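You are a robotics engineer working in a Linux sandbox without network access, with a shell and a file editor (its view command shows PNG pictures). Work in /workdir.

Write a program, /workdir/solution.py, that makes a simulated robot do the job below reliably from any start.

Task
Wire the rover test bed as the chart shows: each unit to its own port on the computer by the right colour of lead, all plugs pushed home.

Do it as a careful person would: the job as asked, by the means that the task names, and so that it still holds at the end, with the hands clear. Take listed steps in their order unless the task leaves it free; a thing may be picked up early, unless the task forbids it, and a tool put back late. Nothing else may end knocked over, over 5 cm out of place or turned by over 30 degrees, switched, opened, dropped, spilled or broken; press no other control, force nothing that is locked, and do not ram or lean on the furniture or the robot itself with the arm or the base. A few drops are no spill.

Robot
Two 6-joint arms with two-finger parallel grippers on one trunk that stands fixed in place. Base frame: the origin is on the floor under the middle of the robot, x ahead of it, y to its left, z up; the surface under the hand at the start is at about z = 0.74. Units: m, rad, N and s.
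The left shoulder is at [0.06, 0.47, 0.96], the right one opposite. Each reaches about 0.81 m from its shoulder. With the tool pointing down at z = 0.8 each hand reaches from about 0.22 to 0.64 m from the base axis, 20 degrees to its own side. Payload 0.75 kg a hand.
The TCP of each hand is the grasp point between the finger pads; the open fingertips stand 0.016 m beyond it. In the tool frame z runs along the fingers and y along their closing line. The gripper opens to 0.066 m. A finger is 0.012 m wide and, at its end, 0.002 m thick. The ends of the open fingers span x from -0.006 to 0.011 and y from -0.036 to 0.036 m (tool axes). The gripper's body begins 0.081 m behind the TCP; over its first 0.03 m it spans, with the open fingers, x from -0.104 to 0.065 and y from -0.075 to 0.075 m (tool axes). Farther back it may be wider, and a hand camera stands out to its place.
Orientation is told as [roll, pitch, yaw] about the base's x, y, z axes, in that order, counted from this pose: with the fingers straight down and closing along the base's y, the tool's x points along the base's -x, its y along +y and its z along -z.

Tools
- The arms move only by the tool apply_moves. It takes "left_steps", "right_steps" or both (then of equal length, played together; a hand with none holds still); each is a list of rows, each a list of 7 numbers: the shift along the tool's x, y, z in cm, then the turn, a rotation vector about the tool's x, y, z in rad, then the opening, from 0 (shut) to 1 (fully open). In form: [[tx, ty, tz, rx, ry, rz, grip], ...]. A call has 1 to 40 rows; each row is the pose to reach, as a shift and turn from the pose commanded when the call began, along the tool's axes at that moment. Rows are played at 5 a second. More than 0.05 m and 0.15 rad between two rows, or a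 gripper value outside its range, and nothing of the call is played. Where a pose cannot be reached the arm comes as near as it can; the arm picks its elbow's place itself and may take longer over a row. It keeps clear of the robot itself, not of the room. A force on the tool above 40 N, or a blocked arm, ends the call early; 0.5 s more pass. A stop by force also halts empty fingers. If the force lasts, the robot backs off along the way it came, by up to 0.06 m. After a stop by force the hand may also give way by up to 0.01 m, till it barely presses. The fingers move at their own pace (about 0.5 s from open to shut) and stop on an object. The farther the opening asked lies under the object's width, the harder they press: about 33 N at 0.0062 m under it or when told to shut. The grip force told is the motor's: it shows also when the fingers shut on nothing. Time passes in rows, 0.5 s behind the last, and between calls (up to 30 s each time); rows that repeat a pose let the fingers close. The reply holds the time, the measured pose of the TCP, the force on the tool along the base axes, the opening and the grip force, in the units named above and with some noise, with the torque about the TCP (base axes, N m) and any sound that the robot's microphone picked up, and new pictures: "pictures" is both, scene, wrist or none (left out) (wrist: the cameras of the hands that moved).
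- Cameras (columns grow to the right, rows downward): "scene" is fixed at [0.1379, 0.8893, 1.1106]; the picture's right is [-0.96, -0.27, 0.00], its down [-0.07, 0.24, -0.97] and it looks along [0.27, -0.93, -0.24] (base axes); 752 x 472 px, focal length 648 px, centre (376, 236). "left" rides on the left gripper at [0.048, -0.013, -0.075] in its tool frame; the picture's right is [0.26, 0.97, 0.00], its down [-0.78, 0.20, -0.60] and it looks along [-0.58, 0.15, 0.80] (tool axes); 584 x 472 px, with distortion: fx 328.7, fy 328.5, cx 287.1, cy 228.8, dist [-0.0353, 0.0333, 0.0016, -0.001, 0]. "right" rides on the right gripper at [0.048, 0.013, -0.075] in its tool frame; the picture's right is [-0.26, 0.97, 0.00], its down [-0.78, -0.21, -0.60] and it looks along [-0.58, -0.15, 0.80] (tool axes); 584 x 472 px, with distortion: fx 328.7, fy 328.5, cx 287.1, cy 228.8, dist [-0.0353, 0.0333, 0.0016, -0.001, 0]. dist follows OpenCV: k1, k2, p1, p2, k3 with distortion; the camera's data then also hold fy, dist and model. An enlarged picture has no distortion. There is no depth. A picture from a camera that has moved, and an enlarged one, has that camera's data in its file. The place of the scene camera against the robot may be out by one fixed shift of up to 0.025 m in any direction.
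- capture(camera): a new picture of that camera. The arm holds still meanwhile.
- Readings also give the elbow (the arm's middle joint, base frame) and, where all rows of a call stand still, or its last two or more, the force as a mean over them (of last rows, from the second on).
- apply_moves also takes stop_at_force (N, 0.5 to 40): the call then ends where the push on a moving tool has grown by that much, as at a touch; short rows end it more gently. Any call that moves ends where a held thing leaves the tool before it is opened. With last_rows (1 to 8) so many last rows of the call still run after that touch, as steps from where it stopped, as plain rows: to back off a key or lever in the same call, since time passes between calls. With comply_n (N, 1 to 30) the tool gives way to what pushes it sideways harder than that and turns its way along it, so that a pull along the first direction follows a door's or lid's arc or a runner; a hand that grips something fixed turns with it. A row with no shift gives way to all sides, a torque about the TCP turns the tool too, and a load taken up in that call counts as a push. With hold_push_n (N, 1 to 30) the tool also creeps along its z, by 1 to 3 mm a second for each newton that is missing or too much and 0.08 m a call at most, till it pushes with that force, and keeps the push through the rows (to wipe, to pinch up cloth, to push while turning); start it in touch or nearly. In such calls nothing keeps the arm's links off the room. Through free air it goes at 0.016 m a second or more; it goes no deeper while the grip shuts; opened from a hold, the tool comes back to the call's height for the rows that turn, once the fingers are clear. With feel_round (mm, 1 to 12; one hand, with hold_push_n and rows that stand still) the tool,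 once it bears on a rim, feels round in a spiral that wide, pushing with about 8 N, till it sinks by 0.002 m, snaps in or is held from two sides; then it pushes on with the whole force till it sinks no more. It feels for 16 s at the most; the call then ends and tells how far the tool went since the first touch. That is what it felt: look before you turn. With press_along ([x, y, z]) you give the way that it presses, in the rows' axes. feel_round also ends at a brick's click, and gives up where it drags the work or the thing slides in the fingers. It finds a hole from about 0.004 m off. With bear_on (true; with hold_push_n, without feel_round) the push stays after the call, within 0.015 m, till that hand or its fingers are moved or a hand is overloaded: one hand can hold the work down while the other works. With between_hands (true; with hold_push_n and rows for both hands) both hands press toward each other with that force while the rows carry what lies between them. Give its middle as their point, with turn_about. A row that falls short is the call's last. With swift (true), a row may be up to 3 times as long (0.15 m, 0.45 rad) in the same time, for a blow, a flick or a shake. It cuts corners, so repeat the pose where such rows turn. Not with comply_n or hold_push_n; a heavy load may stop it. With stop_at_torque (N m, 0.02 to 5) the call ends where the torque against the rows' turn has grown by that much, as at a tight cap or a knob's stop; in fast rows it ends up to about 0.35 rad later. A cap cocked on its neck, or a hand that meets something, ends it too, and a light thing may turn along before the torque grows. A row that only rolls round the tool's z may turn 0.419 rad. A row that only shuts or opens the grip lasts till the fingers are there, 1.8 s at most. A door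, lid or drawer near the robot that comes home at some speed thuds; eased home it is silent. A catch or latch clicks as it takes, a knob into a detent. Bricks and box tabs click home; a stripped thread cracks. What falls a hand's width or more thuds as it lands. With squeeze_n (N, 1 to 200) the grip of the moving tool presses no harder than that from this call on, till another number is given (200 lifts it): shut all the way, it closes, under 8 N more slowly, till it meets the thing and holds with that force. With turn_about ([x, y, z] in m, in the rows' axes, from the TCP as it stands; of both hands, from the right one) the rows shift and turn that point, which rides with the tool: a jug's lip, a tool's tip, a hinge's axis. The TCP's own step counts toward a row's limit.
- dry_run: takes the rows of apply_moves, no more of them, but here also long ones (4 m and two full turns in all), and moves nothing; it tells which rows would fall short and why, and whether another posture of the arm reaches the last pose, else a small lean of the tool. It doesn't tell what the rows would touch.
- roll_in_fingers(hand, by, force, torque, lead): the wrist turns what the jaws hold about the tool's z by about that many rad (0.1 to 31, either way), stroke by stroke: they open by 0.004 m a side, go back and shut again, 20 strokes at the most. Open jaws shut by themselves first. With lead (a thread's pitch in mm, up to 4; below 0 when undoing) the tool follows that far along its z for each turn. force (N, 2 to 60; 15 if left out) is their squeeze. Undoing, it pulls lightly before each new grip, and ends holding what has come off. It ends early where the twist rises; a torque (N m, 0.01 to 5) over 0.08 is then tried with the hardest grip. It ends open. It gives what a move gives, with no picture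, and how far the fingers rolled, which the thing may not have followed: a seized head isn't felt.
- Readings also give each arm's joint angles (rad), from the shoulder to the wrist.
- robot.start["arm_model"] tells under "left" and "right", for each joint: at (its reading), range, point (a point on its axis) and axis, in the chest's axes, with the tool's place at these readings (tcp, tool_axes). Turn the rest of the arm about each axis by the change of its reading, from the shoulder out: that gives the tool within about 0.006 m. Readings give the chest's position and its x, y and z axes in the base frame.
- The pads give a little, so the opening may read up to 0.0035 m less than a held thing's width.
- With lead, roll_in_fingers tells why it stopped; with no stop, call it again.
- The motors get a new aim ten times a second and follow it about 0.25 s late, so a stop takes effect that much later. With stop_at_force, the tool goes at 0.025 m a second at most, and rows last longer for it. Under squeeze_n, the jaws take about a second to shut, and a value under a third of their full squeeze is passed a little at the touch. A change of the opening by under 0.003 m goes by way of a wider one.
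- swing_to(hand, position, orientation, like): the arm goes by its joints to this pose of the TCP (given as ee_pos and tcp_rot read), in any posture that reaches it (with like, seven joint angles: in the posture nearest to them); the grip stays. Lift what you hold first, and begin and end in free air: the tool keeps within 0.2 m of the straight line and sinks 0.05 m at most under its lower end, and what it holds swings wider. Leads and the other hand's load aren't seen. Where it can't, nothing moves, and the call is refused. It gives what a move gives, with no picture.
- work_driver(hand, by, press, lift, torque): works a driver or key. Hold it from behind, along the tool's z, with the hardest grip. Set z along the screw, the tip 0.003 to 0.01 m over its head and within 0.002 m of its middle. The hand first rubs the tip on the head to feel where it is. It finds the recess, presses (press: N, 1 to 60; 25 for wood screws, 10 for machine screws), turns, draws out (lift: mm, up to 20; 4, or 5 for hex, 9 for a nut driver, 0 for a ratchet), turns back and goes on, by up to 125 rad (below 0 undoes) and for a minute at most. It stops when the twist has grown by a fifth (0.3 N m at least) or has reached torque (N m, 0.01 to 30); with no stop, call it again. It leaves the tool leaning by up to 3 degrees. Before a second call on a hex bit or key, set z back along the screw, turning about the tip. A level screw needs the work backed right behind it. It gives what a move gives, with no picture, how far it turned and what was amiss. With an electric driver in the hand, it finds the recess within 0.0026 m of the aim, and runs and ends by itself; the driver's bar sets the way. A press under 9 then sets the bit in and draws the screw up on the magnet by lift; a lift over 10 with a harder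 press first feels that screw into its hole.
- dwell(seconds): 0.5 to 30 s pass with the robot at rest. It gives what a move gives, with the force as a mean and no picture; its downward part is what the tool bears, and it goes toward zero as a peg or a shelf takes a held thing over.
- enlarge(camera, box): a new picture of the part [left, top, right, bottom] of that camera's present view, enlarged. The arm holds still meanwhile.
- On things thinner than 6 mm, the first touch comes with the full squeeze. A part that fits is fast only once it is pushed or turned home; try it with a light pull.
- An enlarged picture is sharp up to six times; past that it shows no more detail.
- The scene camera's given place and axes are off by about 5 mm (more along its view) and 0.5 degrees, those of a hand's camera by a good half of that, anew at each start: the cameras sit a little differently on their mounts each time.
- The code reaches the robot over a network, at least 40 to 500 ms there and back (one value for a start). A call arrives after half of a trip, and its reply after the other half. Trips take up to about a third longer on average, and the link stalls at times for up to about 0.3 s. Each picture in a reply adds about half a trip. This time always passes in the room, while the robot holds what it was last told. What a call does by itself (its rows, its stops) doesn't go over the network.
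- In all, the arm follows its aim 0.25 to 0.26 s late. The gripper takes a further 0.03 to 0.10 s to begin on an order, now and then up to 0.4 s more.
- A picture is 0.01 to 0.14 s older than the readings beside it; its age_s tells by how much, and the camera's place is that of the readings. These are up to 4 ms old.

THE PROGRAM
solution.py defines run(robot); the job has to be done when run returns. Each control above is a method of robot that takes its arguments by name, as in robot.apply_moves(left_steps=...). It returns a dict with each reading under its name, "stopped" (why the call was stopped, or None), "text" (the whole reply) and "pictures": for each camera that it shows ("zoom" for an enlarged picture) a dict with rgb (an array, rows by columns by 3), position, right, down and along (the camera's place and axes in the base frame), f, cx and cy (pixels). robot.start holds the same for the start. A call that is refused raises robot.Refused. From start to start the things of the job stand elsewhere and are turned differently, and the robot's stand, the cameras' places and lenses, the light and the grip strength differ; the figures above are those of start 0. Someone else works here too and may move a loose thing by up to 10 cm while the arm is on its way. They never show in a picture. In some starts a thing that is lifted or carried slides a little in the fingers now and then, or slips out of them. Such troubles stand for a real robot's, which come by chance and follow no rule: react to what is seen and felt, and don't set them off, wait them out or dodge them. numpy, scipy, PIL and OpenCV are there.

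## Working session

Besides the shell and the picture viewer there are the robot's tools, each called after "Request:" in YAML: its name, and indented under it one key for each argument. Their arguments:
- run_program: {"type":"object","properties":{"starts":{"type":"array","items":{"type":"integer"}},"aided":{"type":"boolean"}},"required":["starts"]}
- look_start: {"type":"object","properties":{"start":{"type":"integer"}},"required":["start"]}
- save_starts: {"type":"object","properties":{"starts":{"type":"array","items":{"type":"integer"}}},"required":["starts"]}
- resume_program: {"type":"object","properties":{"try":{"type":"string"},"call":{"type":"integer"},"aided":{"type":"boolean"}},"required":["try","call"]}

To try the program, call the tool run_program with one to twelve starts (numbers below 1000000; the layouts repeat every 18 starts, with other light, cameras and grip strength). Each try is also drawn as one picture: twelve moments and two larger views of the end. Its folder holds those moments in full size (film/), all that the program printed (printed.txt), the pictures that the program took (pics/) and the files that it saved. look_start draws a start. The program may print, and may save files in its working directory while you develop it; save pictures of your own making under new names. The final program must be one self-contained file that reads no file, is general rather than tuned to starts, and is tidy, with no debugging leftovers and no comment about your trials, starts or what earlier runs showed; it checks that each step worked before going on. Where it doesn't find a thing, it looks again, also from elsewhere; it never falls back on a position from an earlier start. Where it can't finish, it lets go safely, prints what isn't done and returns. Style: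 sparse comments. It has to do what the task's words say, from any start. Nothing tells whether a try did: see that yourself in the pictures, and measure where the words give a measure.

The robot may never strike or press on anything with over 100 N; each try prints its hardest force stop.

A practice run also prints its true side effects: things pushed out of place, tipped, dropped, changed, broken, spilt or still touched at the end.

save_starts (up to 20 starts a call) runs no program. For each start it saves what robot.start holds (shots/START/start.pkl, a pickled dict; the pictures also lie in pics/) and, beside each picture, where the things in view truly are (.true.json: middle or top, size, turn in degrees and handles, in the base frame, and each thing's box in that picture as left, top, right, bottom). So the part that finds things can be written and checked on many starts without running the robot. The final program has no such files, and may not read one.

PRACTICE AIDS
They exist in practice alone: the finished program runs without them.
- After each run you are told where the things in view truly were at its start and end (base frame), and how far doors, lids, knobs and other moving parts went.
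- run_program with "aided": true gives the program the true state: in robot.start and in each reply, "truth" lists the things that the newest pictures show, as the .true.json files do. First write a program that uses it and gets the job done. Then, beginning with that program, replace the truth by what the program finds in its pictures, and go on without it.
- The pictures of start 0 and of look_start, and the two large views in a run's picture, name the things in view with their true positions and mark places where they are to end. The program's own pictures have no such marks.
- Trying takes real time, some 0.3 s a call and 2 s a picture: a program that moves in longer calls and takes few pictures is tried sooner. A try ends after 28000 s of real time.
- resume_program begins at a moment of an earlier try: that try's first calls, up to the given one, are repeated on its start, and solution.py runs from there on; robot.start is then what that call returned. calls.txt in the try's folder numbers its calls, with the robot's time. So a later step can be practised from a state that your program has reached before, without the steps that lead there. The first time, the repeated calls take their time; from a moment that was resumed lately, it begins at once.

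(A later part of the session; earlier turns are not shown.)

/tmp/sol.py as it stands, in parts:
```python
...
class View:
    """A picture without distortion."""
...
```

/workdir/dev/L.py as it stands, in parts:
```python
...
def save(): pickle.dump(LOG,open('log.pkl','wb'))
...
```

View /workdir/runs/042_start369/film.png

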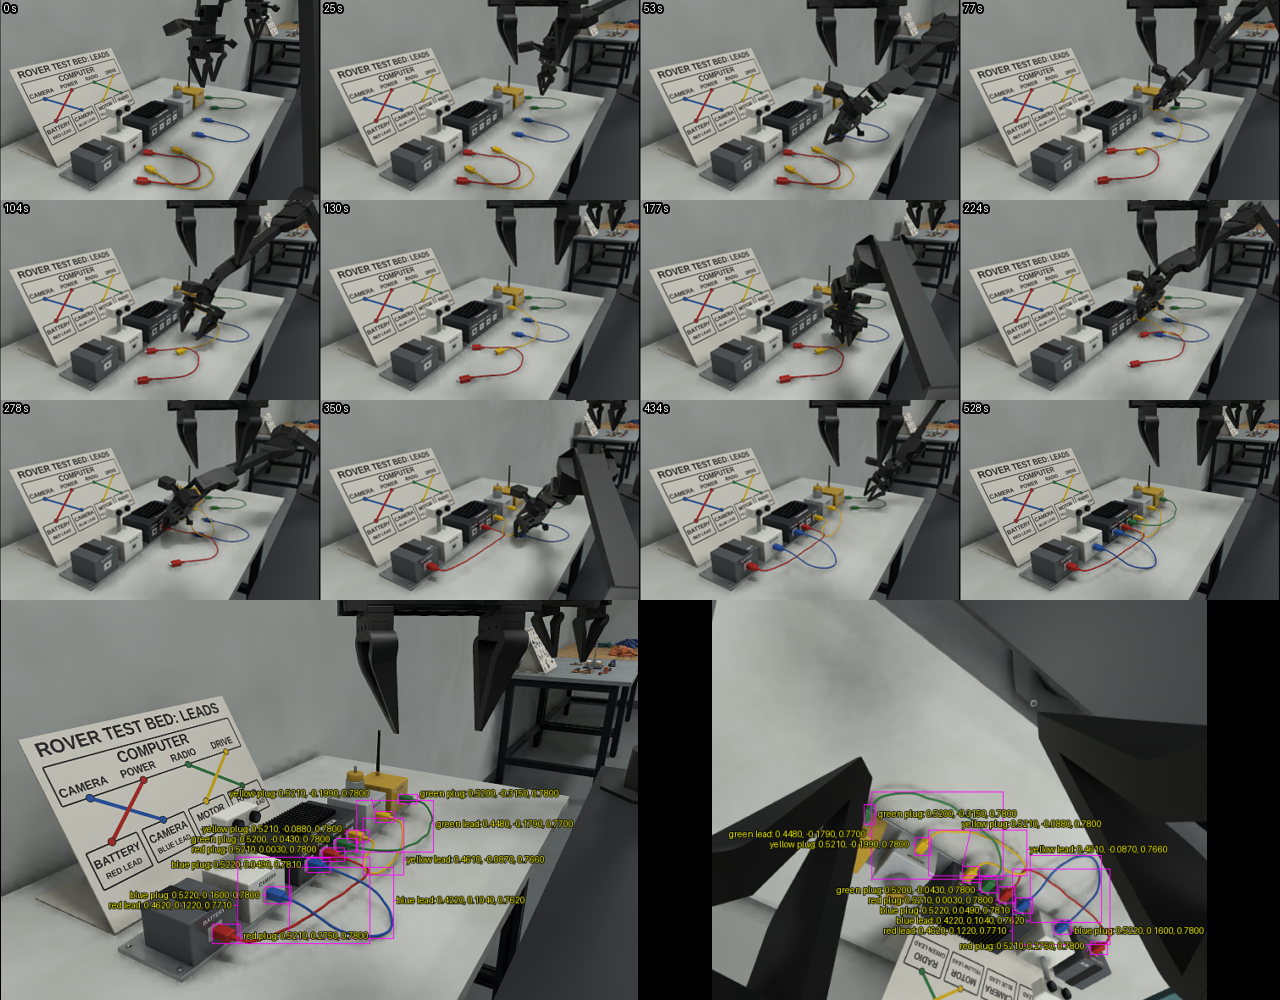

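Request:
run_program:
  starts: [372,373,374,375,376,377,387,405,386,385,381,393]

```text
start 372: the program ran to its end; ended at 673 s after 357 calls; force stops 0; side effects: none; picture: runs/043_start372/film.png
truly, at the start (base frame, m): blue lead middle [0.286, 0.058, 0.743]; blue plug middle [0.407, 0.052, 0.747], turned -125.0 degrees; blue plug middle [0.332, -0.054, 0.747], turned -125.0 degrees; red lead middle [0.349, 0.38, 0.743]; red plug middle [0.461, 0.422, 0.747], turned -102.0 degrees; red plug middle [0.434, 0.295, 0.747], turned -102.0 degrees; green lead middle [0.343, -0.132, 0.743]; green plug middle [0.459, -0.087, 0.747], turned -105.0 degrees; green plug middle [0.424, -0.213, 0.747], turned -105.0 degrees; yellow lead middle [0.259, 0.174, 0.744]; yellow plug middle [0.35, 0.253, 0.747], turned -80.0 degrees; yellow plug middle [0.368, 0.123, 0.747], turned -84.0 degrees
truly, at the end (base frame, m): blue lead middle [0.374, 0.191, 0.76]; blue plug middle [0.472, 0.26, 0.78], turned -90.0 degrees; blue plug middle [0.472, 0.149, 0.78], turned -90.0 degrees; red lead middle [0.398, 0.239, 0.765]; red plug middle [0.471, 0.375, 0.78], turned -89.0 degrees; red plug middle [0.471, 0.103, 0.78], turned -90.0 degrees; green lead middle [0.397, -0.079, 0.77]; green plug middle [0.47, 0.057, 0.78], turned -89.0 degrees; green plug middle [0.47, -0.214, 0.78], turned -92.0 degrees; yellow lead middle [0.376, -0.029, 0.758]; yellow plug middle [0.47, 0.011, 0.78], turned -91.0 degrees; yellow plug middle [0.471, -0.1, 0.78], turned -90.0 degrees
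A step did not work: another lead came up with the plug.
All eight plugs are home.

start 373: the program ran to its end; ended at 577 s after 343 calls; force stops 0; side effects: none; picture: runs/043_start373/film.png
truly, at the start (base frame, m): blue lead middle [0.305, 0.046, 0.743]; blue plug middle [0.425, 0.055, 0.747], turned -118.0 degrees; blue plug middle [0.364, -0.059, 0.747], turned -118.0 degrees; red lead middle [0.324, 0.391, 0.743]; red plug middle [0.428, 0.452, 0.747], turned -93.0 degrees; red plug middle [0.422, 0.322, 0.747], turned -93.0 degrees; green lead middle [0.391, -0.156, 0.743]; green plug middle [0.503, -0.117, 0.747], turned -104.0 degrees; green plug middle [0.472, -0.243, 0.747], turned -104.0 degrees; yellow lead middle [0.334, 0.202, 0.743]; yellow plug middle [0.436, 0.265, 0.747], turned -91.0 degrees; yellow plug middle [0.433, 0.135, 0.747], turned -91.0 degrees
truly, at the end (base frame, m): blue lead middle [0.422, 0.204, 0.76]; blue plug middle [0.522, 0.26, 0.78], turned -90.0 degrees; blue plug middle [0.522, 0.149, 0.78], turned -90.0 degrees; red lead middle [0.446, 0.239, 0.771]; red plug middle [0.521, 0.375, 0.78], turned -90.0 degrees; red plug middle [0.521, 0.103, 0.78], turned -91.0 degrees; green lead middle [0.448, -0.079, 0.766]; green plug middle [0.52, 0.057, 0.78], turned -90.0 degrees; green plug middle [0.52, -0.215, 0.78], turned -92.0 degrees; yellow lead middle [0.422, -0.043, 0.76]; yellow plug middle [0.521, 0.011, 0.78], turned -90.0 degrees; yellow plug middle [0.521, -0.1, 0.78], turned -90.0 degrees
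All eight plugs are home.

start 374: the program ran to its end; ended at 623 s after 339 calls; force stops 0; side effects: none; picture: runs/043_start374/film.png
truly, at the start (base frame, m): blue lead middle [0.379, -0.065, 0.744]; blue plug middle [0.463, 0.004, 0.747], turned -76.0 degrees; blue plug middle [0.495, -0.122, 0.747], turned -76.0 degrees; red lead middle [0.311, 0.185, 0.743]; red plug middle [0.357, 0.295, 0.747], turned -55.0 degrees; red plug middle [0.43, 0.188, 0.747], turned -55.0 degrees; green lead middle [0.327, -0.361, 0.743]; green plug middle [0.41, -0.275, 0.747], turned -77.0 degrees; green plug middle [0.439, -0.401, 0.747], turned -77.0 degrees; yellow lead middle [0.296, -0.088, 0.743]; yellow plug middle [0.387, -0.011, 0.747], turned -83.0 degrees; yellow plug middle [0.403, -0.14, 0.747], turned -83.0 degrees
truly, at the end (base frame, m): blue lead middle [0.425, 0.073, 0.761]; blue plug middle [0.522, 0.11, 0.78], turned -90.0 degrees; blue plug middle [0.522, -0.001, 0.78], turned -90.0 degrees; red lead middle [0.447, 0.089, 0.771]; red plug middle [0.521, 0.225, 0.78], turned -90.0 degrees; red plug middle [0.521, -0.047, 0.78], turned -90.0 degrees; green lead middle [0.447, -0.229, 0.771]; green plug middle [0.521, -0.093, 0.78], turned -90.0 degrees; green plug middle [0.521, -0.365, 0.78], turned -90.0 degrees; yellow lead middle [0.422, -0.195, 0.76]; yellow plug middle [0.521, -0.139, 0.78], turned -90.0 degrees; yellow plug middle [0.521, -0.25, 0.78], turned -90.0 degrees
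All eight plugs are home.

start 375: the program ran to its end; ended at 494 s after 324 calls; force stops 0; side effects: none; picture: runs/043_start375/film.png
truly, at the start (base frame, m): blue lead middle [0.291, 0.05, 0.744]; blue plug middle [0.407, 0.085, 0.747], turned -106.0 degrees; blue plug middle [0.372, -0.04, 0.747], turned -105.0 degrees; red lead middle [0.404, 0.452, 0.743]; red plug middle [0.502, 0.521, 0.747], turned -88.0 degrees; red plug middle [0.506, 0.391, 0.747], turned -88.0 degrees; green lead middle [0.261, -0.057, 0.743]; green plug middle [0.349, 0.024, 0.747], turned -81.0 degrees; green plug middle [0.371, -0.105, 0.747], turned -81.0 degrees; yellow lead middle [0.348, 0.322, 0.743]; yellow plug middle [0.467, 0.331, 0.747], turned -119.0 degrees; yellow plug middle [0.404, 0.217, 0.747], turned -119.0 degrees
truly, at the end (base frame, m): blue lead middle [0.422, 0.253, 0.761]; blue plug middle [0.522, 0.31, 0.78], turned -90.0 degrees; blue plug middle [0.522, 0.199, 0.78], turned -90.0 degrees; red lead middle [0.447, 0.288, 0.771]; red plug middle [0.521, 0.425, 0.78], turned -90.0 degrees; red plug middle [0.521, 0.153, 0.78], turned -90.0 degrees; green lead middle [0.448, -0.028, 0.771]; green plug middle [0.521, 0.107, 0.78], turned -90.0 degrees; green plug middle [0.521, -0.165, 0.78], turned -90.0 degrees; yellow lead middle [0.422, 0.006, 0.76]; yellow plug middle [0.521, 0.061, 0.78], turned -91.0 degrees; yellow plug middle [0.521, -0.05, 0.78], turned -90.0 degrees
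All eight plugs are home.

start 376: the program ran to its end; ended at 614 s after 377 calls; force stops 0; side effects: none; picture: runs/043_start376/film.png
truly, at the start (base frame, m): blue lead middle [0.364, -0.125, 0.743]; blue plug middle [0.472, -0.07, 0.747], turned -95.0 degrees; blue plug middle [0.459, -0.199, 0.747], turned -95.0 degrees; red lead middle [0.237, 0.111, 0.741]; red plug middle [0.312, 0.206, 0.747], turned -73.0 degrees; red plug middle [0.354, 0.073, 0.749], turned -76.0 degrees; green lead middle [0.342, -0.343, 0.743]; green plug middle [0.433, -0.265, 0.747], turned -83.0 degrees; green plug middle [0.45, -0.394, 0.747], turned -83.0 degrees; yellow lead middle [0.303, 0.004, 0.743]; yellow plug middle [0.419, 0.036, 0.747], turned -109.0 degrees; yellow plug middle [0.377, -0.087, 0.747], turned -107.0 degrees
truly, at the end (base frame, m): blue lead middle [0.422, 0.101, 0.761]; blue plug middle [0.522, 0.16, 0.78], turned -91.0 degrees; blue plug middle [0.522, 0.049, 0.781], turned -90.0 degrees; red lead middle [0.448, 0.14, 0.766]; red plug middle [0.521, 0.275, 0.78], turned -90.0 degrees; red plug middle [0.521, 0.003, 0.78], turned -90.0 degrees; green lead middle [0.448, -0.178, 0.771]; green plug middle [0.521, -0.043, 0.78], turned -90.0 degrees; green plug middle [0.52, -0.315, 0.78], turned -90.0 degrees; yellow lead middle [0.422, -0.143, 0.759]; yellow plug middle [0.521, -0.089, 0.78], turned -90.0 degrees; yellow plug middle [0.521, -0.2, 0.78], turned -90.0 degrees
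All eight plugs are home.

start 377: the program ran to its end; ended at 1818 s after 978 calls; force stops 0; side effects: none; picture: runs/043_start377/film.png
truly, at the start (base frame, m): blue lead middle [0.32, -0.132, 0.743]; blue plug middle [0.412, -0.054, 0.747], turned -82.0 degrees; blue plug middle [0.431, -0.183, 0.747], turned -82.0 degrees; red lead middle [0.388, 0.199, 0.743]; red plug middle [0.506, 0.211, 0.747], turned -117.0 degrees; red plug middle [0.448, 0.095, 0.747], turned -118.0 degrees; green lead middle [0.381, -0.29, 0.743]; green plug middle [0.5, -0.3, 0.747], turned -128.0 degrees; green plug middle [0.421, -0.402, 0.747], turned -128.0 degrees; yellow lead middle [0.319, 0.096, 0.744]; yellow plug middle [0.413, 0.171, 0.747], turned -84.0 degrees; yellow plug middle [0.425, 0.041, 0.747], turned -85.0 degrees; wiring chart middle [0.76, 0.063, 0.873], turned -90.0 degrees
truly, at the end (base frame, m): blue lead middle [0.424, 0.104, 0.756]; blue plug middle [0.522, 0.16, 0.779], turned -90.0 degrees; blue plug middle [0.522, 0.049, 0.78], turned -90.0 degrees; red lead middle [0.447, 0.139, 0.769]; red plug middle [0.521, 0.275, 0.78], turned -90.0 degrees; red plug middle [0.521, 0.003, 0.78], turned -90.0 degrees; green lead middle [0.37, 0.035, 0.753]; green plug middle [0.52, -0.042, 0.78], turned -94.0 degrees; green plug middle [0.269, -0.012, 0.747], turned -164.0 degrees; yellow lead middle [0.422, -0.142, 0.76]; yellow plug middle [0.52, -0.089, 0.78], turned -90.0 degrees; yellow plug middle [0.52, -0.2, 0.78], turned -89.0 degrees
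A step did not work: the plug does not sit well in the fingers.
A step did not work: the plug does not sit well in the fingers.
A step did not work: the plug does not sit well in the fingers.
A step did not work: the plug does not sit well in the fingers.
A step did not work: the plug does not sit well in the fingers.
A step did not work: the plug does not sit well in the fingers.
A step did not work: the plug does not sit well in the fingers.
A step did not work: the plug does not sit well in the fingers.
A step did not work: the plug does not sit well in the fingers.
A step did not work: the plug does not sit well in the fingers.
The green plug is not home in RADIO on the computer.
The green plug is not home in RADIO on the computer.
The green plug is not home in RADIO on the computer.
The red plug is not home in BATTERY on the battery.
Not done: the green plug is not home in RADIO on the radio.

start 387: the program ran to its end; ended at 720 s after 488 calls; force stops 0; side effects: none; picture: runs/043_start387/film.png
truly, at the start (base frame, m): blue lead middle [0.336, -0.146, 0.743]; blue plug middle [0.427, -0.066, 0.747], turned -81.0 degrees; blue plug middle [0.447, -0.194, 0.747], turned -81.0 degrees; red lead middle [0.387, 0.144, 0.744]; red plug middle [0.446, 0.246, 0.747], turned -67.0 degrees; red plug middle [0.511, 0.124, 0.747], turned -68.0 degrees; green lead middle [0.426, -0.44, 0.743]; green plug middle [0.471, -0.329, 0.747], turned -55.0 degrees; green plug middle [0.545, -0.436, 0.747], turned -55.0 degrees; yellow lead middle [0.351, 0.145, 0.743]; yellow plug middle [0.457, 0.193, 0.747], turned -99.0 degrees; yellow plug middle [0.443, 0.064, 0.747], turned -99.0 degrees
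truly, at the end (base frame, m): blue lead middle [0.422, 0.103, 0.761]; blue plug middle [0.522, 0.16, 0.78], turned -90.0 degrees; blue plug middle [0.522, 0.049, 0.78], turned -90.0 degrees; red lead middle [0.448, 0.139, 0.766]; red plug middle [0.521, 0.275, 0.78], turned -90.0 degrees; red plug middle [0.521, 0.003, 0.78], turned -90.0 degrees; green lead middle [0.448, -0.179, 0.77]; green plug middle [0.52, -0.043, 0.78], turned -89.0 degrees; green plug middle [0.52, -0.315, 0.78], turned -90.0 degrees; yellow lead middle [0.422, -0.139, 0.759]; yellow plug middle [0.521, -0.089, 0.78], turned -90.0 degrees; yellow plug middle [0.521, -0.2, 0.78], turned -90.0 degrees
A step did not work: another lead came up with the plug.
A step did not work: another lead came up with the plug.
A step did not work: another lead came up with the plug.
A step did not work: another lead came up with the plug.
A step did not work: another lead came up with the plug.
All eight plugs are home.

start 405: the program ran to its end; ended at 642 s after 444 calls; force stops 0; side effects: none; picture: runs/043_start405/film.png
truly, at the start (base frame, m): blue lead middle [0.336, -0.146, 0.743]; blue plug middle [0.427, -0.066, 0.747], turned -81.0 degrees; blue plug middle [0.447, -0.194, 0.747], turned -81.0 degrees; red lead middle [0.387, 0.144, 0.744]; red plug middle [0.446, 0.246, 0.747], turned -67.0 degrees; red plug middle [0.511, 0.124, 0.747], turned -68.0 degrees; green lead middle [0.426, -0.44, 0.743]; green plug middle [0.471, -0.329, 0.747], turned -55.0 degrees; green plug middle [0.545, -0.436, 0.747], turned -55.0 degrees; yellow lead middle [0.351, 0.145, 0.743]; yellow plug middle [0.457, 0.193, 0.747], turned -99.0 degrees; yellow plug middle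 [0.443, 0.064, 0.747], turned -99.0 degrees
truly, at the end (base frame, m): blue lead middle [0.422, 0.103, 0.761]; blue plug middle [0.522, 0.16, 0.78], turned -90.0 degrees; blue plug middle [0.522, 0.049, 0.781], turned -90.0 degrees; red lead middle [0.448, 0.139, 0.766]; red plug middle [0.521, 0.275, 0.78], turned -90.0 degrees; red plug middle [0.521, 0.003, 0.78], turned -90.0 degrees; green lead middle [0.448, -0.179, 0.77]; green plug middle [0.52, -0.043, 0.78], turned -89.0 degrees; green plug middle [0.52, -0.315, 0.78], turned -90.0 degrees; yellow lead middle [0.422, -0.141, 0.759]; yellow plug middle [0.521, -0.089, 0.78], turned -90.0 degrees; yellow plug middle [0.521, -0.2, 0.78], turned -90.0 degrees
A step did not work: another lead came up with the plug.
A step did not work: another lead came up with the plug.
A step did not work: another lead came up with the plug.
A step did not work: another lead came up with the plug.
All eight plugs are home.

start 386: the program ran to its end; ended at 703 s after 376 calls; force stops 1, the hardest at 40 N; side effects: none; picture: runs/043_start386/film.png
truly, at the start (base frame, m): blue lead middle [0.372, -0.136, 0.743]; blue plug middle [0.448, -0.064, 0.747], turned -71.0 degrees; blue plug middle [0.491, -0.187, 0.747], turned -71.0 degrees; red lead middle [0.261, 0.133, 0.743]; red plug middle [0.338, 0.224, 0.747], turned -73.0 degrees; red plug middle [0.376, 0.099, 0.747], turned -74.0 degrees; green lead middle [0.317, -0.15, 0.744]; green plug middle [0.438, -0.126, 0.747], turned -114.0 degrees; green plug middle [0.384, -0.245, 0.747], turned -114.0 degrees; yellow lead middle [0.265, 0.003, 0.743]; yellow plug middle [0.379, 0.042, 0.747], turned -104.0 degrees; yellow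 plug middle [0.347, -0.084, 0.747], turned -104.0 degrees
truly, at the end (base frame, m): blue lead middle [0.427, 0.125, 0.761]; blue plug middle [0.522, 0.16, 0.78], turned -90.0 degrees; blue plug middle [0.522, 0.049, 0.78], turned -90.0 degrees; red lead middle [0.449, 0.139, 0.765]; red plug middle [0.521, 0.275, 0.78], turned -90.0 degrees; red plug middle [0.521, 0.003, 0.78], turned -91.0 degrees; green lead middle [0.449, -0.179, 0.767]; green plug middle [0.52, -0.043, 0.78], turned -90.0 degrees; green plug middle [0.521, -0.315, 0.78], turned -90.0 degrees; yellow lead middle [0.422, -0.143, 0.76]; yellow plug middle [0.521, -0.089, 0.78], turned -90.0 degrees; yellow plug middle [0.521, -0.2, 0.78], turned -90.0 degrees
A step did not work: another lead came up with the plug.
A step did not work: another lead lies between the fingers.
All eight plugs are home.

start 385: the program ran to its end; ended at 471 s after 320 calls; force stops 0; side effects: none; picture: runs/043_start385/film.png
truly, at the start (base frame, m): blue lead middle [0.3, -0.064, 0.744]; blue plug middle [0.338, 0.06, 0.747], turned -48.0 degrees; blue plug middle [0.424, -0.069, 0.747], turned -57.0 degrees; red lead middle [0.364, 0.335, 0.743]; red plug middle [0.408, 0.446, 0.747], turned -54.0 degrees; red plug middle [0.483, 0.34, 0.747], turned -54.0 degrees; green lead middle [0.286, -0.067, 0.743]; green plug middle [0.399, -0.023, 0.747], turned -96.0 degrees; green plug middle [0.372, -0.147, 0.747], turned -101.0 degrees; yellow lead middle [0.346, 0.266, 0.744]; yellow plug middle [0.464, 0.279, 0.747], turned -117.0 degrees; yellow plug middle [0.408, 0.162, 0.747], turned -117.0 degrees
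truly, at the end (base frame, m): blue lead middle [0.422, 0.202, 0.76]; blue plug middle [0.522, 0.26, 0.78], turned -90.0 degrees; blue plug middle [0.522, 0.149, 0.781], turned -89.0 degrees; red lead middle [0.447, 0.239, 0.77]; red plug middle [0.521, 0.375, 0.78], turned -90.0 degrees; red plug middle [0.521, 0.104, 0.78], turned -91.0 degrees; green lead middle [0.447, -0.078, 0.772]; green plug middle [0.52, 0.057, 0.78], turned -90.0 degrees; green plug middle [0.52, -0.215, 0.78], turned -91.0 degrees; yellow lead middle [0.423, -0.041, 0.761]; yellow plug middle [0.521, 0.011, 0.78], turned -90.0 degrees; yellow plug middle [0.521, -0.1, 0.78], turned -90.0 degrees
All eight plugs are home.

start 381: the program ran to its end; ended at 650 s after 367 calls; force stops 0; side effects: none; picture: runs/043_start381/film.png
truly, at the start (base frame, m): blue lead middle [0.357, 0.023, 0.743]; blue plug middle [0.455, 0.093, 0.747], turned -87.0 degrees; blue plug middle [0.462, -0.037, 0.747], turned -87.0 degrees; red lead middle [0.266, 0.374, 0.743]; red plug middle [0.344, 0.47, 0.747], turned -64.0 degrees; red plug middle [0.368, 0.365, 0.747], turned -57.0 degrees; green lead middle [0.25, -0.004, 0.742]; green plug middle [0.361, 0.04, 0.747], turned -102.0 degrees; green plug middle [0.335, -0.087, 0.747], turned -101.0 degrees; yellow lead middle [0.348, 0.252, 0.743]; yellow plug middle [0.461, 0.302, 0.747], turned -92.0 degrees; yellow plug middle [0.434, 0.179, 0.747], turned -96.0 degrees
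truly, at the end (base frame, m): blue lead middle [0.424, 0.244, 0.759]; blue plug middle [0.522, 0.31, 0.78], turned -89.0 degrees; blue plug middle [0.522, 0.199, 0.78], turned -89.0 degrees; red lead middle [0.447, 0.289, 0.771]; red plug middle [0.52, 0.425, 0.781], turned -89.0 degrees; red plug middle [0.521, 0.153, 0.78], turned -90.0 degrees; green lead middle [0.447, -0.027, 0.771]; green plug middle [0.52, 0.107, 0.781], turned -90.0 degrees; green plug middle [0.52, -0.164, 0.78], turned -92.0 degrees; yellow lead middle [0.422, 0.007, 0.76]; yellow plug middle [0.521, 0.061, 0.78], turned -90.0 degrees; yellow plug middle [0.521, -0.05, 0.78], turned -89.0 degrees
A step did not work: the yellow plug does not lie as it was seen.
A step did not work: the yellow plug does not lie as it was seen.
All eight plugs are home.

start 393: the program ran to its end; ended at 573 s after 330 calls; force stops 0; side effects: none; picture: runs/043_start393/film.png
truly, at the start (base frame, m): blue lead middle [0.291, 0.051, 0.744]; blue plug middle [0.407, 0.086, 0.747], turned -106.0 degrees; blue plug middle [0.372, -0.04, 0.747], turned -105.0 degrees; red lead middle [0.403, 0.452, 0.743]; red plug middle [0.502, 0.521, 0.747], turned -88.0 degrees; red plug middle [0.506, 0.391, 0.747], turned -88.0 degrees; green lead middle [0.261, -0.057, 0.743]; green plug middle [0.349, 0.024, 0.747], turned -81.0 degrees; green plug middle [0.371, -0.105, 0.747], turned -81.0 degrees; yellow lead middle [0.348, 0.322, 0.743]; yellow plug middle [0.467, 0.331, 0.747], turned -119.0 degrees; yellow plug middle [0.404, 0.217, 0.747], turned -119.0 degrees
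truly, at the end (base frame, m): blue lead middle [0.422, 0.254, 0.76]; blue plug middle [0.522, 0.31, 0.78], turned -90.0 degrees; blue plug middle [0.522, 0.199, 0.78], turned -90.0 degrees; red lead middle [0.447, 0.289, 0.771]; red plug middle [0.52, 0.425, 0.78], turned -90.0 degrees; red plug middle [0.521, 0.153, 0.78], turned -90.0 degrees; green lead middle [0.447, -0.029, 0.771]; green plug middle [0.52, 0.107, 0.78], turned -89.0 degrees; green plug middle [0.521, -0.165, 0.78], turned -90.0 degrees; yellow lead middle [0.422, 0.005, 0.76]; yellow plug middle [0.521, 0.061, 0.78], turned -90.0 degrees; yellow plug middle [0.521, -0.05, 0.78], turned -90.0 degrees
All eight plugs are home.
```

```bash
cd /workdir; sed -n '/^def fit_held/,/^def [a-z]*(/p' dev/c_plug.py | head -60; sed -n '1,/^def find_plugs/p' dev/c_plug.py; python3 dev/ov.py 043_start377 0 16 4
```

```text
def fit_held(view, expected, colour):
    """Fits a plug that the fingers hold, allowing for it to have slid or tilted; None where that fails."""
    image, mask, everywhere = view.cutout(colour), view.tint(colour) > 0.4, np.ones_like(view.grey)
    stiffness, rated = weights(3, 0.5, 3, 0.01, 0.15, 0.01), []
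    for span, pitch in ((3, 0), (8, 0), (14, 0), (8, 9), (8, -9), (8, 18), (8, -18), (8, 27), (8, -27)):
        fit = fit_plug(view, image, everywhere, expected, stiffness, span, [pitch * DEG * EY])
        rated.append((overlap(view, mask, fit.pose) + 0.25 * fit.share, fit))
        if rated[-1][0] > 1.02:
            break
    rating, fit = max(rated, key=lambda item: item[0])
    fit.rating = rating #D
    return fit if rating > 0.9 and fit.share > 0.45 else None


def colour_share(plug, colour, sights):
    """How much of a plug's place has that colour in the best of some pictures; 1 where none shows it."""
    body = apply(plug, np.mgrid[-24:-3:4, -4:5:4, :1].reshape(3, -1).T)
    return max(((sample(view.tint(colour), view.project(points)) > 0.3).mean() for view, camera in sights
                for points in [apply(inverse(camera), body)] if view.shows(points).all()), default=1)


def cable_points(view, camera, colour):
    """Where a lead covers the table, in the bed frame."""
    pixels = np.argwhere(view.tint(colour) * view.free > 0.4)[:, ::-1]
    rays = view.rays(pixels) @ camera[:3, :3].T
    rays = rays[rays[:, 2] < -0.2]
    points = camera[:3, 3] + rays * (4 - camera[2, 3]) / rays[:, 2:]
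    points = np.unique((points[(points[:, 0] < -5) & (np.abs(points[:, 1]) < 600)] / 4).round(), axis=0) * 4
    return points[KDTree(points).query(points, 4)[0][:, -1] < 10]


def meeting_places(cable, other):
    """A point for each stretch where two leads cross or touch."""
    places = []
    for point in cable[KDTree(other).query(cable)[0] < 7]:
        if all(np.linalg.norm(point - place) > 35 for place in places):
            places.append(point)
    return places


def pieces_beside(view, colour, other):
    """How many pieces of a lead's picture border on another lead; the lower of two is cut into more."""
    own, beside = ((view.tint(lead) * view.free > 0.4).astype(np.uint8) for lead in (colour, other))
    _, labels, sizes, _ = cv2.connectedComponentsWithStats(cv2.morphologyEx(own, cv2.MORPH_OPEN, disc(3)))
    beside = cv2.dilate(cv2.morphologyEx(beside, cv2.MORPH_OPEN, disc(5)), disc(15))
    return sum(label > 0 and sizes[label, cv2.CC_STAT_AREA] > 150 for label in np.unique(labels[beside > 0]))


# Plug frame: origin in the middle of the body's front, x along the metal tip, z up.
BODY = (-28, -8.5, -7), (0, 8.5, 7)
BOOT = (-40, -3.5, -3.5), (-28, 3.5, 3.5)
TAIL = (-52, -1.8, -3), (-40, 1.8, 1.5)
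MIDDLE, REAR = -14 * EX, -40 * EX
TIPS = {"red": (8, 2.8, 2.8), "yellow": (8, 2.8, 2.8), "blue": (11, 6, 4), "green": (7, 6, 2.3)}
PLUG_SCORE = 0.58


def plug_outline(eye, spacing):
    rim = box_outline(eye, *BODY, 2.0, spacing)
    rows = [rim[~through_box(rim[:, :3], eye, (-48, -4.6, -4.6), (-28.6, 4.6, 4.6))]]
    radius = 4.62 + 0.151 * (eye[0] + 28)
    for way in (1, -1):
        angle = np.arctan2(eye[2], eye[1]) + way * np.arccos(np.clip(radius / np.hypot(eye[1], eye[2]), -1, 1))
        out = np.array([0, np.cos(angle), np.sin(angle)])
        side = segment(4.62 * out - 28 * EX, 3.11 * out - 38 * EX, out, STEP, spacing)
        rows.append(side[~through_box(2 * side[:, :3] - eye, eye, *BODY)])
    return np.vstack(rows)


def turned(plug, turn):
    return plug @ pose(MIDDLE, turn) @ pose(-MIDDLE)


def lying(middle, yaw):
    return pose(middle, yaw * EZ) @ pose(-MIDDLE)


def apart(plug, other):
    return np.linalg.norm(apply(plug, MIDDLE) - apply(other, MIDDLE))


def fit_plug(view, image, free, expected, stiffness, span=0.0, turns=((0, 0, 0),)):
    scale, start = view.f / expected[2, 3], expected
    if span:
        starts = [pose(d * unit(expected[:3, 3])) @ turned(expected, turn) for d in (-4, 0, 4) for turn in turns]
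        start = best_shift(view, image, free, plug_outline(inverse(expected)[:3, 3], 1.5), starts, span,
                           max(1.5, span * scale / 14))
    spacing = float(np.clip(4 / scale, 0.6, 1.5))
    return Fit(view, image, free, lambda eye: plug_outline(eye, spacing), start, expected, stiffness,
               (4 + 1.5 * scale, 3 + scale, 3 + scale / 2, 3, 3), 0.12)


def hide_plug(view, free, T, colour, margin):
    length, half_y, half_z = TIPS[colour]
    for box in (BODY, ((0, -half_y, -half_z), (length, half_y, half_z)), ((-50, -4.5, -6), (-28, 4.5, 4.5))):
        cover(view, free, apply(T, corners(*box)), margin)


def overlap(view, mask, T):
    """How well the mask fills a plug's picture and leaves its rim clear, from 0 to 1."""
    boxes = (np.add(BODY[0], 0.5), np.add(BODY[1], -0.5)), BOOT, TAIL
    hulls = [view.project(apply(T, corners(*box))) for box in boxes]
    middle = apply(T, MIDDLE)
    scale = view.f / max(30, middle[2])
    low, high = (np.clip(view.project(middle) + d * scale, 0, view.size).astype(int) for d in (-40, 40))
    window = np.s_[low[1]:high[1], low[0]:high[0]]
    outside = np.ones(mask[window].shape, np.uint8)
    if not outside.size:
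        return 0.0
    for hull in hulls:
        cv2.fillConvexPoly(outside, cv2.convexHull(((hull - low) * 8).astype(np.int32)), 0, shift=3)
    distance = cv2.distanceTransform(outside, cv2.DIST_L2, 3)[view.free[window] > 0.5] / scale
    filled, within = mask[window][view.free[window] > 0.5], distance == 0
    return filled[within].sum() / (1 + within.sum() + 0.6 * filled[~within & (distance < 6)].sum())


def lumps(whole, view, camera, colour):
    """The patches of the table that a lead's colour covers as widely as a plug does."""
    table = np.stack(np.mgrid[-400:120:1.5, -640:640:1.5, 7:8], -1)[:, :, 0]
    pixels = view.project(apply(inverse(camera), table)).astype(np.float32).clip(-99, 9999)
    own, hidden = ((cv2.remap(image, pixels, None, cv2.INTER_LINEAR) > 0.4).astype(np.uint8)
                   for image in (whole.tint(colour) * whole.free, whole.free - view.free))
    covered = own | hidden & cv2.morphologyEx(own, cv2.MORPH_CLOSE, disc(9))
    covered &= (table[..., 0] < -2) | (np.abs(table[..., 1]) > 364)
    thick = cv2.distanceTransform(covered, cv2.DIST_L2, 5) * 1.5 > 6.5
    count, labels = cv2.connectedComponents(cv2.dilate(thick.astype(np.uint8), disc(5)))
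    patches = [table[labels == label] for label in range(1, count)]
    return [patch for patch in patches if len(patch) < 1300
            and not any(through_box(patch.mean(0), camera[:3, 3], *box) for box in CASES + FITTINGS)]


def find_plugs(whole, camera, colour, least=PLUG_SCORE):
27
```

View /workdir/view/m.png

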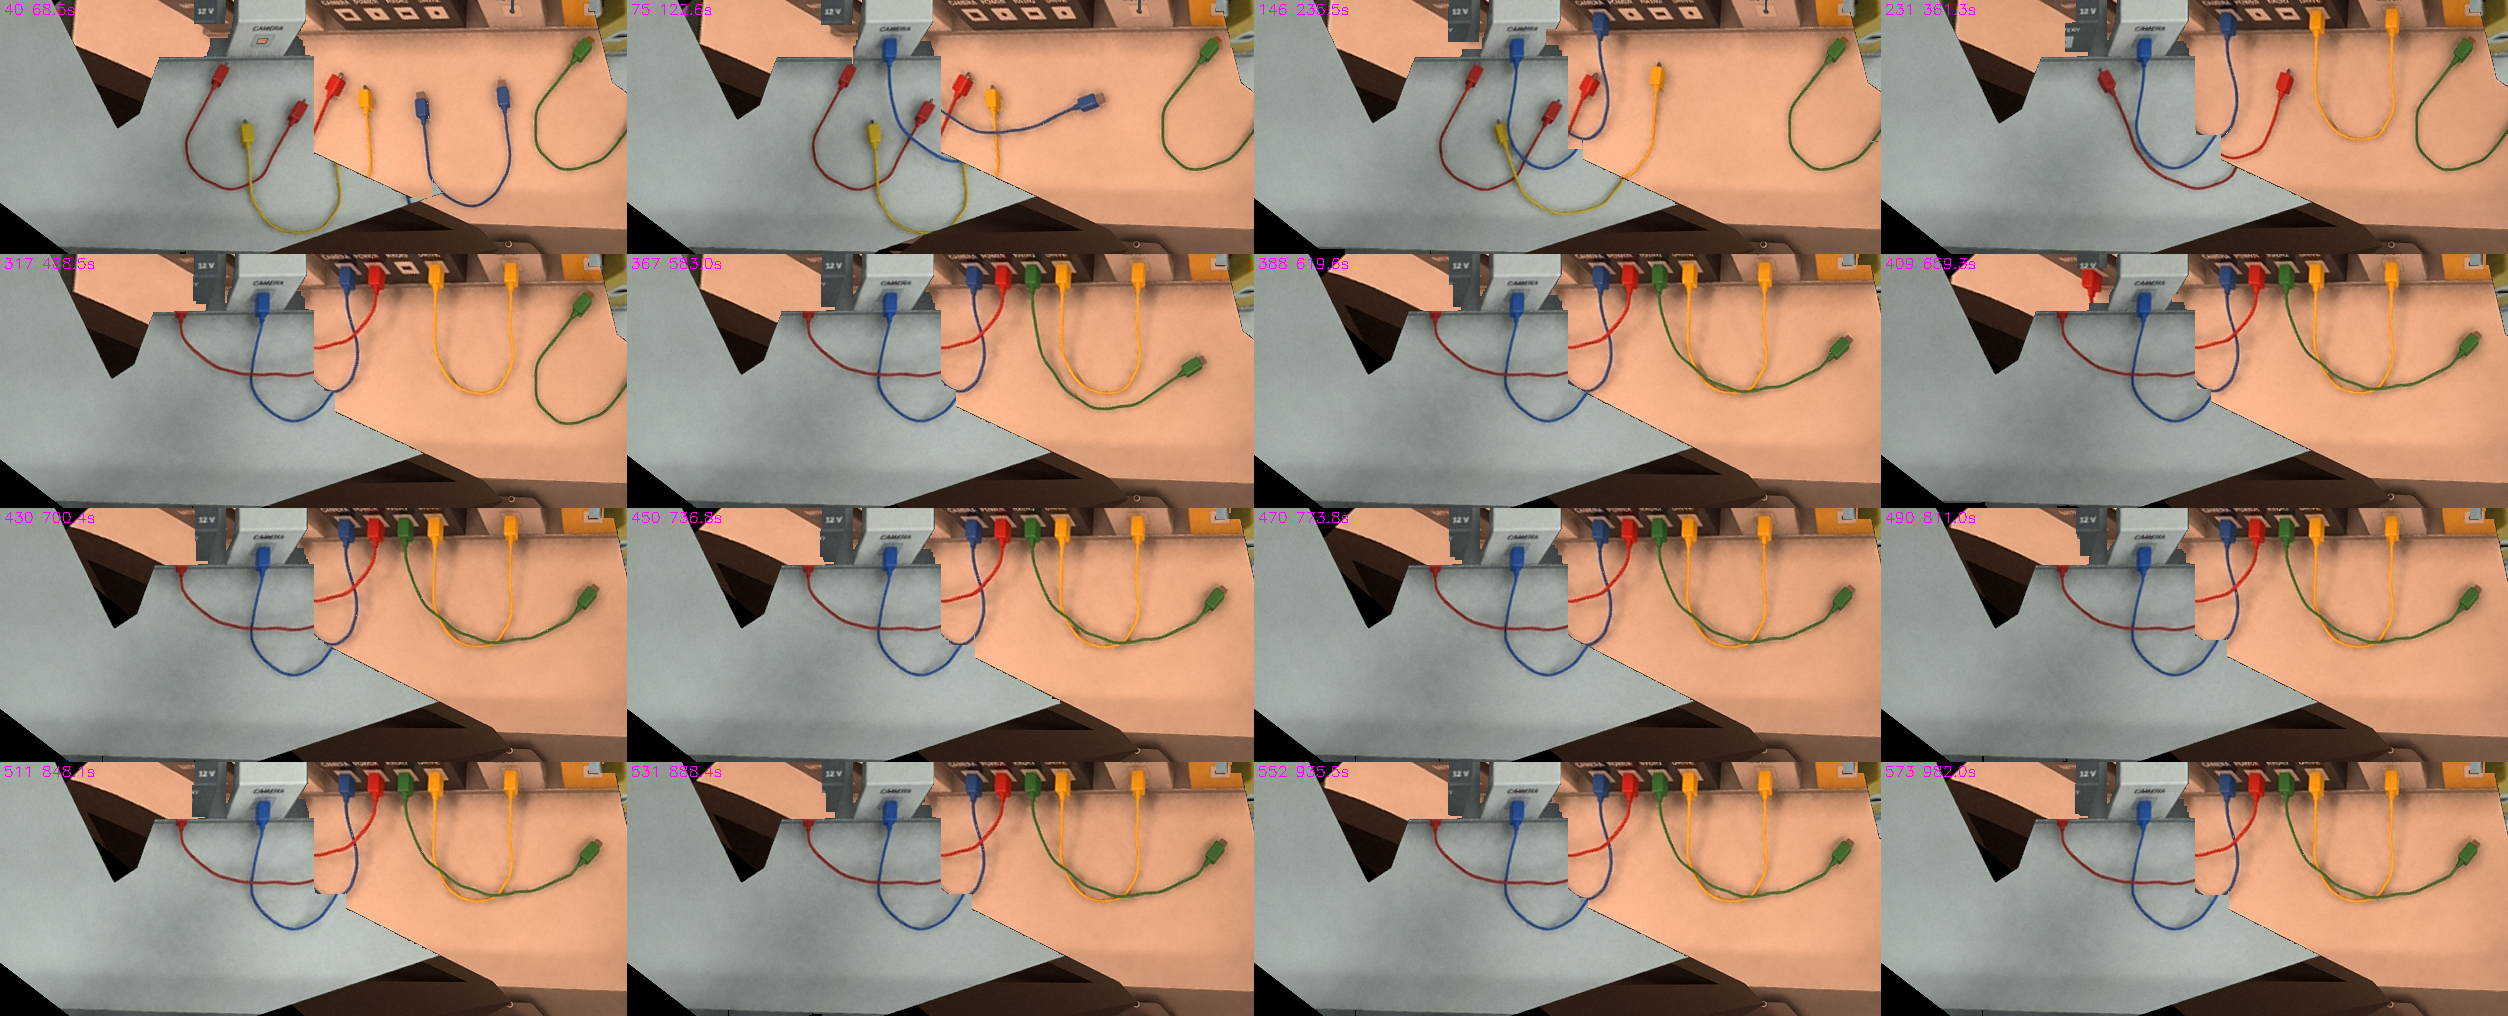

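```bash
cd /workdir; cat > /tmp/w1.py <<'E'
import sys,glob,json,cv2,numpy as np; sys.path.insert(0,'/tmp')
import sol
def load(f):
    j=json.load(open(f[:-4]+'.json')); j['rgb']=cv2.imread(f)[...,::-1]; return j
fs=sorted(glob.glob('runs/043_start377/pics/*.png'),key=lambda f:int(f.split('/')[-1].split('_')[0]))
for f in fs:
    k=int(f.split('/')[-1].split('_')[0])
    if k<22 or 340<k<392:
        v=sol.View(load(f)); print(f.split('/')[-1],v.white.round(), '%.2f %.2f'%(v.white[1]/v.white[0],v.white[2]/v.white[0]))
E
python3 /tmp/w1.py; sed -n '375,392p' runs/043_start377/calls.txt | cut -c1-100
```

```text
000_scene.png [172. 179. 170.] 1.05 0.99
000_left.png [152. 157. 150.] 1.03 0.99
000_right.png [205. 148. 115.] 0.72 0.56
005_left.png [158. 166. 159.] 1.05 1.00
007_left.png [156. 163. 156.] 1.05 1.00
010_left.png [170. 173. 163.] 1.02 0.96
012_left.png [172. 175. 165.] 1.02 0.96
015_left.png [166. 173. 166.] 1.05 1.00
019_right.png [203. 147. 114.] 0.72 0.56
021_right.png [205. 148. 115.] 0.72 0.56
351_zoom.png [57. 41. 28.] 0.73 0.49
353_zoom.png [60. 41. 28.] 0.69 0.47
367_left.png [168. 175. 168.] 1.04 1.00
368_right.png [161. 113.  80.] 0.70 0.50
370_right.png [195. 140. 108.] 0.72 0.55
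372_zoom.png [132.  94.  71.] 0.72 0.54
380_zoom.png [66. 61. 27.] 0.92 0.40
388_left.png [164. 171. 164.] 1.04 1.00
389_right.png [156. 109.  77.] 0.70 0.49
391_right.png [199. 141. 108.] 0.71 0.54
375 596.3 s enlarge
376 598.0 s apply_moves
377 599.6 s apply_moves
378 601.4 s apply_moves
379 603.0 s apply_moves
380 604.2 s apply_moves
381 606.2 s apply_moves
382 610.0 s apply_moves
383 610.3 s capture
384 611.0 s capture
385 617.0 s apply_moves
386 617.2 s capture
387 619.3 s apply_moves
388 619.6 s enlarge
389 622.7 s apply_moves
390 623.9 s apply_moves
391 625.9 s apply_moves
392 629.3 s apply_moves
```

```bash
cd /workdir; cat > /tmp/w2.py <<'E'
import sys,glob,json,cv2,numpy as np
np.set_printoptions(precision=2,suppress=True,linewidth=200)
def white(f,cast=None):
    dots=cv2.GaussianBlur(cv2.imread(f)[...,::-1].astype('f4'),(0,0),.6)[::4,::4].reshape(-1,3)+1
    if cast is None: cast=np.median(dots[dots.sum(1)>=np.median(dots.sum(1))],0)
    b=dots/cast
    plain=b.min(1)*(b.min(1)>.68*b.max(1))
    return np.median(dots[plain>=np.quantile(plain,.75)],0),cast
runs={}
for d in sorted(glob.glob('runs/0*_start*')): 
    if len(glob.glob(d+'/pics/*left.png'))>8: runs[int(d.split('start')[1])]=d
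rows=[]
for s,d in runs.items():
    for side in('left','right'):
        fs=sorted(glob.glob(f'{d}/pics/*_{side}.png'))
        w0,c=white(fs[0])
        ws=np.array([white(f,w0)[0] for f in fs[1:12]])
        ch=lambda w:np.log(w[...,[0,2]]/w[...,1:2])
        rows.append((s,side=='left',*np.median(ws,0),*np.median(ch(ws),0),*(ch(w0)-np.median(ch(ws),0)),*(ch(c)-np.median(ch(ws),0)),w0.min()/w0.max()))
R=np.array(rows);print(len(R))
print(np.quantile(R[:,2:],[0,.02,.1,.5,.9,.98,1],axis=0))
print(R[np.argsort(R[:,-1])[:10]]);print(R[np.argsort(R[:,3])[[0,1,2,-3,-2,-1]]])
np.save('/tmp/whites.npy',R)
E
python3 /tmp/w2.py
```

```text
294
[[ 91.83  93.08  85.46  -0.1   -0.26  -0.01  -0.01  -0.01  -0.02   0.56]
 [141.94 147.96 140.76  -0.08  -0.11  -0.01  -0.01  -0.01  -0.01   0.85]
 [160.34 163.57 153.98  -0.05  -0.09  -0.    -0.01  -0.    -0.01   0.9 ]
 [183.77 186.2  179.06  -0.01  -0.04   0.    -0.     0.    -0.     0.94]
 [211.78 213.24 205.12   0.03   0.01   0.01   0.     0.01   0.     0.97]
 [229.16 227.41 223.86   0.06   0.03   0.01   0.01   0.01   0.     0.98]
 [255.36 255.75 255.53   0.33   0.06   0.01   0.01   0.02   0.01   1.  ]]
[[377.     0.   239.3  172.95 133.66   0.33  -0.26   0.     0.    -0.    -0.     0.56]
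 [ 14.     1.   236.91 206.31 184.06   0.13  -0.11   0.    -0.01   0.    -0.     0.78]
 [  2.     1.   185.71 175.3  149.72   0.06  -0.16   0.01  -0.     0.    -0.     0.8 ]
 [ 76.     0.   209.47 193.36 172.48   0.08  -0.11   0.    -0.01   0.    -0.     0.82]
 [ 22.     0.   167.97 155.49 141.51   0.08  -0.09   0.    -0.    -0.     0.     0.84]
 [373.     0.   211.61 194.17 180.86   0.09  -0.07   0.    -0.01  -0.     0.     0.84]
 [ 97.     0.   200.97 183.47 170.45   0.09  -0.08   0.     0.     0.    -0.     0.85]
 [ 90.     1.   174.49 164.55 149.45   0.06  -0.09  -0.    -0.01  -0.    -0.     0.85]
 [364.     0.   174.95 166.14 150.57   0.05  -0.1    0.    -0.    -0.    -0.     0.85]
 [ 80.     0.   168.61 161.42 147.09   0.05  -0.09  -0.    -0.    -0.     0.     0.86]]
[[  6.     1.    91.83  93.08  85.46  -0.01  -0.09   0.    -0.     0.    -0.     0.92]
 [ 76.     1.   104.16 101.84  96.45   0.03  -0.06   0.     0.    -0.     0.     0.92]
 [ 78.     0.   141.84 136.83 127.6    0.04  -0.07   0.    -0.     0.    -0.     0.89]
 [ 79.     1.   253.57 248.09 231.27   0.02  -0.06   0.01  -0.     0.01  -0.01   0.91]
 [367.     1.   254.69 254.73 240.33   0.    -0.06   0.     0.     0.    -0.01   0.94]
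 [204.     0.   255.36 255.75 255.53  -0.    -0.     0.     0.     0.     0.     1.  ]]
```

```bash
cd /workdir; cat > /tmp/w3.py <<'E'
import sys,glob,json,cv2,numpy as np
np.set_printoptions(precision=2,suppress=True,linewidth=200)
runs={}
for d in sorted(glob.glob('runs/0*_start*')): 
    if len(glob.glob(d+'/pics/*left.png'))>8: runs[int(d.split('start')[1])]=d
rows=[]
for s,d in runs.items():
    for k,side in enumerate(('left','right','scene')):
        im=cv2.imread(f'{d}/pics/000_{side}.png')[...,::-1].astype('f4');g=im.mean(2)
        dots=im[::4,::4].reshape(-1,3)+1;c=np.median(dots[dots.sum(1)>=np.median(dots.sum(1))],0)
        hp=im-cv2.GaussianBlur(im,(0,0),2.5);br=g>np.median(g)
        noise=1.48*np.median(np.abs(hp.mean(2)[br]));cn=1.48*np.median(np.abs((hp[...,0]-hp[...,2])[br]))
        gr=np.hypot(*np.gradient(g));rng=cv2.dilate(g,np.ones((11,11)))-cv2.erode(g,np.ones((11,11)))
        m=(rng>.6*c.mean())&(gr>=cv2.dilate(gr,np.ones((3,3))))
        rows.append((s,k,c.mean(),np.log(c[0]/c[1]),np.log(c[2]/c[1]),noise,cn,np.median(rng[m]/gr[m]),np.quantile(g,.03)))
R=np.array(rows)
for sel in (R[:,1]<2,R[:,1]==2): print(np.quantile(R[sel,2:],[0,.01,.1,.5,.9,.99,1],axis=0))
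H=R[R[:,1]<2]
for j in (5,7,8): print(H[np.argsort(-H[:,j])[:3]])
E
python3 /tmp/w3.py; grep -n "View(" dev/c_*.py
```

```text
dev/c_arm.py:77:        self.lens = View(picture)
dev/c_arm.py:282:            view = View(self.robot.capture(camera=self.side)["pictures"][self.side])
dev/c_arm.py:287:            view = View(self.robot.enlarge(camera=self.side, box=box)["pictures"]["zoom"])[ WARN:0@7.089] global loadsave.cpp:275 findDecoder imread_('runs/029_start80/pics/000_left.png'): can't open/read file: check file path/integrity
Traceback (most recent call last):
  File "/tmp/w3.py", line 9, in <module>
    im=cv2.imread(f'{d}/pics/000_{side}.png')[...,::-1].astype('f4');g=im.mean(2)
       ~~~~~~~~~~~~~~~~~~~~~~~~~~~~~~~~~~~~~~^^^^^^^^^^
TypeError: 'NoneType' object is not subscriptable
```

```bash
cd /workdir; sed -i "s#    if len(glob.glob(d+'/pics/\*left.png'))>8:#    if len(glob.glob(d+'/pics/000_*.png'))==3:#" /tmp/w3.py; python3 /tmp/w3.py
```

```text
[[ 90.    -0.1   -0.25   0.62   0.23   2.12   3.  ]
 [134.11  -0.09  -0.11   0.92   0.64   2.13   8.  ]
 [153.77  -0.05  -0.09   1.1    0.72   2.28  11.33]
 [179.    -0.01  -0.04   1.74   1.01   2.62  15.67]
 [204.9    0.03   0.01   2.68   1.52   3.18  20.33]
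 [231.3    0.09   0.04   3.1    1.79   6.3   26.33]
 [256.     0.33   0.05   3.3    1.83  12.35  32.67]]
[[123.33  -0.13  -0.13   1.05   0.66   2.17   9.67]
 [128.12  -0.11  -0.1    1.06   0.7    2.23   9.97]
 [141.33  -0.05  -0.08   1.19   0.76   2.36  14.33]
 [162.67  -0.01  -0.04   1.96   1.05   2.55  19.33]
 [187.2    0.02   0.01   3.15   1.67   2.9   26.13]
 [208.62   0.07   0.05   3.52   1.81   3.16  31.72]
 [222.     0.08   0.08   4.02   1.84   3.21  35.  ]]
[[117.     1.   187.    -0.02  -0.04   3.3    1.81   2.43  16.  ]
 [ 33.     0.   173.33   0.    -0.03   3.23   1.76   2.33  14.67]
 [ 22.     1.   148.67   0.08  -0.09   3.11   1.83   3.01  12.  ]]
[[ 40.     0.   174.67   0.04  -0.09   2.14   1.4   12.35  18.33]
 [ 63.     1.   180.    -0.02  -0.03   2.38   1.41   9.44  17.33]
 [ 88.     1.   179.67   0.04  -0.1    2.68   1.66   9.16  16.67]]
[[204.     1.   256.     0.     0.     0.62   0.23   2.87  32.67]
 [111.     0.   194.     0.03  -0.06   2.15   1.31   2.35  27.  ]
 [170.     0.   200.33  -0.06   0.     1.75   1.01   3.45  26.33]]/tmp/w3.py:15: RuntimeWarning: divide by zero encountered in divide
  rows.append((s,k,c.mean(),np.log(c[0]/c[1]),np.log(c[2]/c[1]),noise,cn,np.median(rng[m]/gr[m]),np.quantile(g,.03)))
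```

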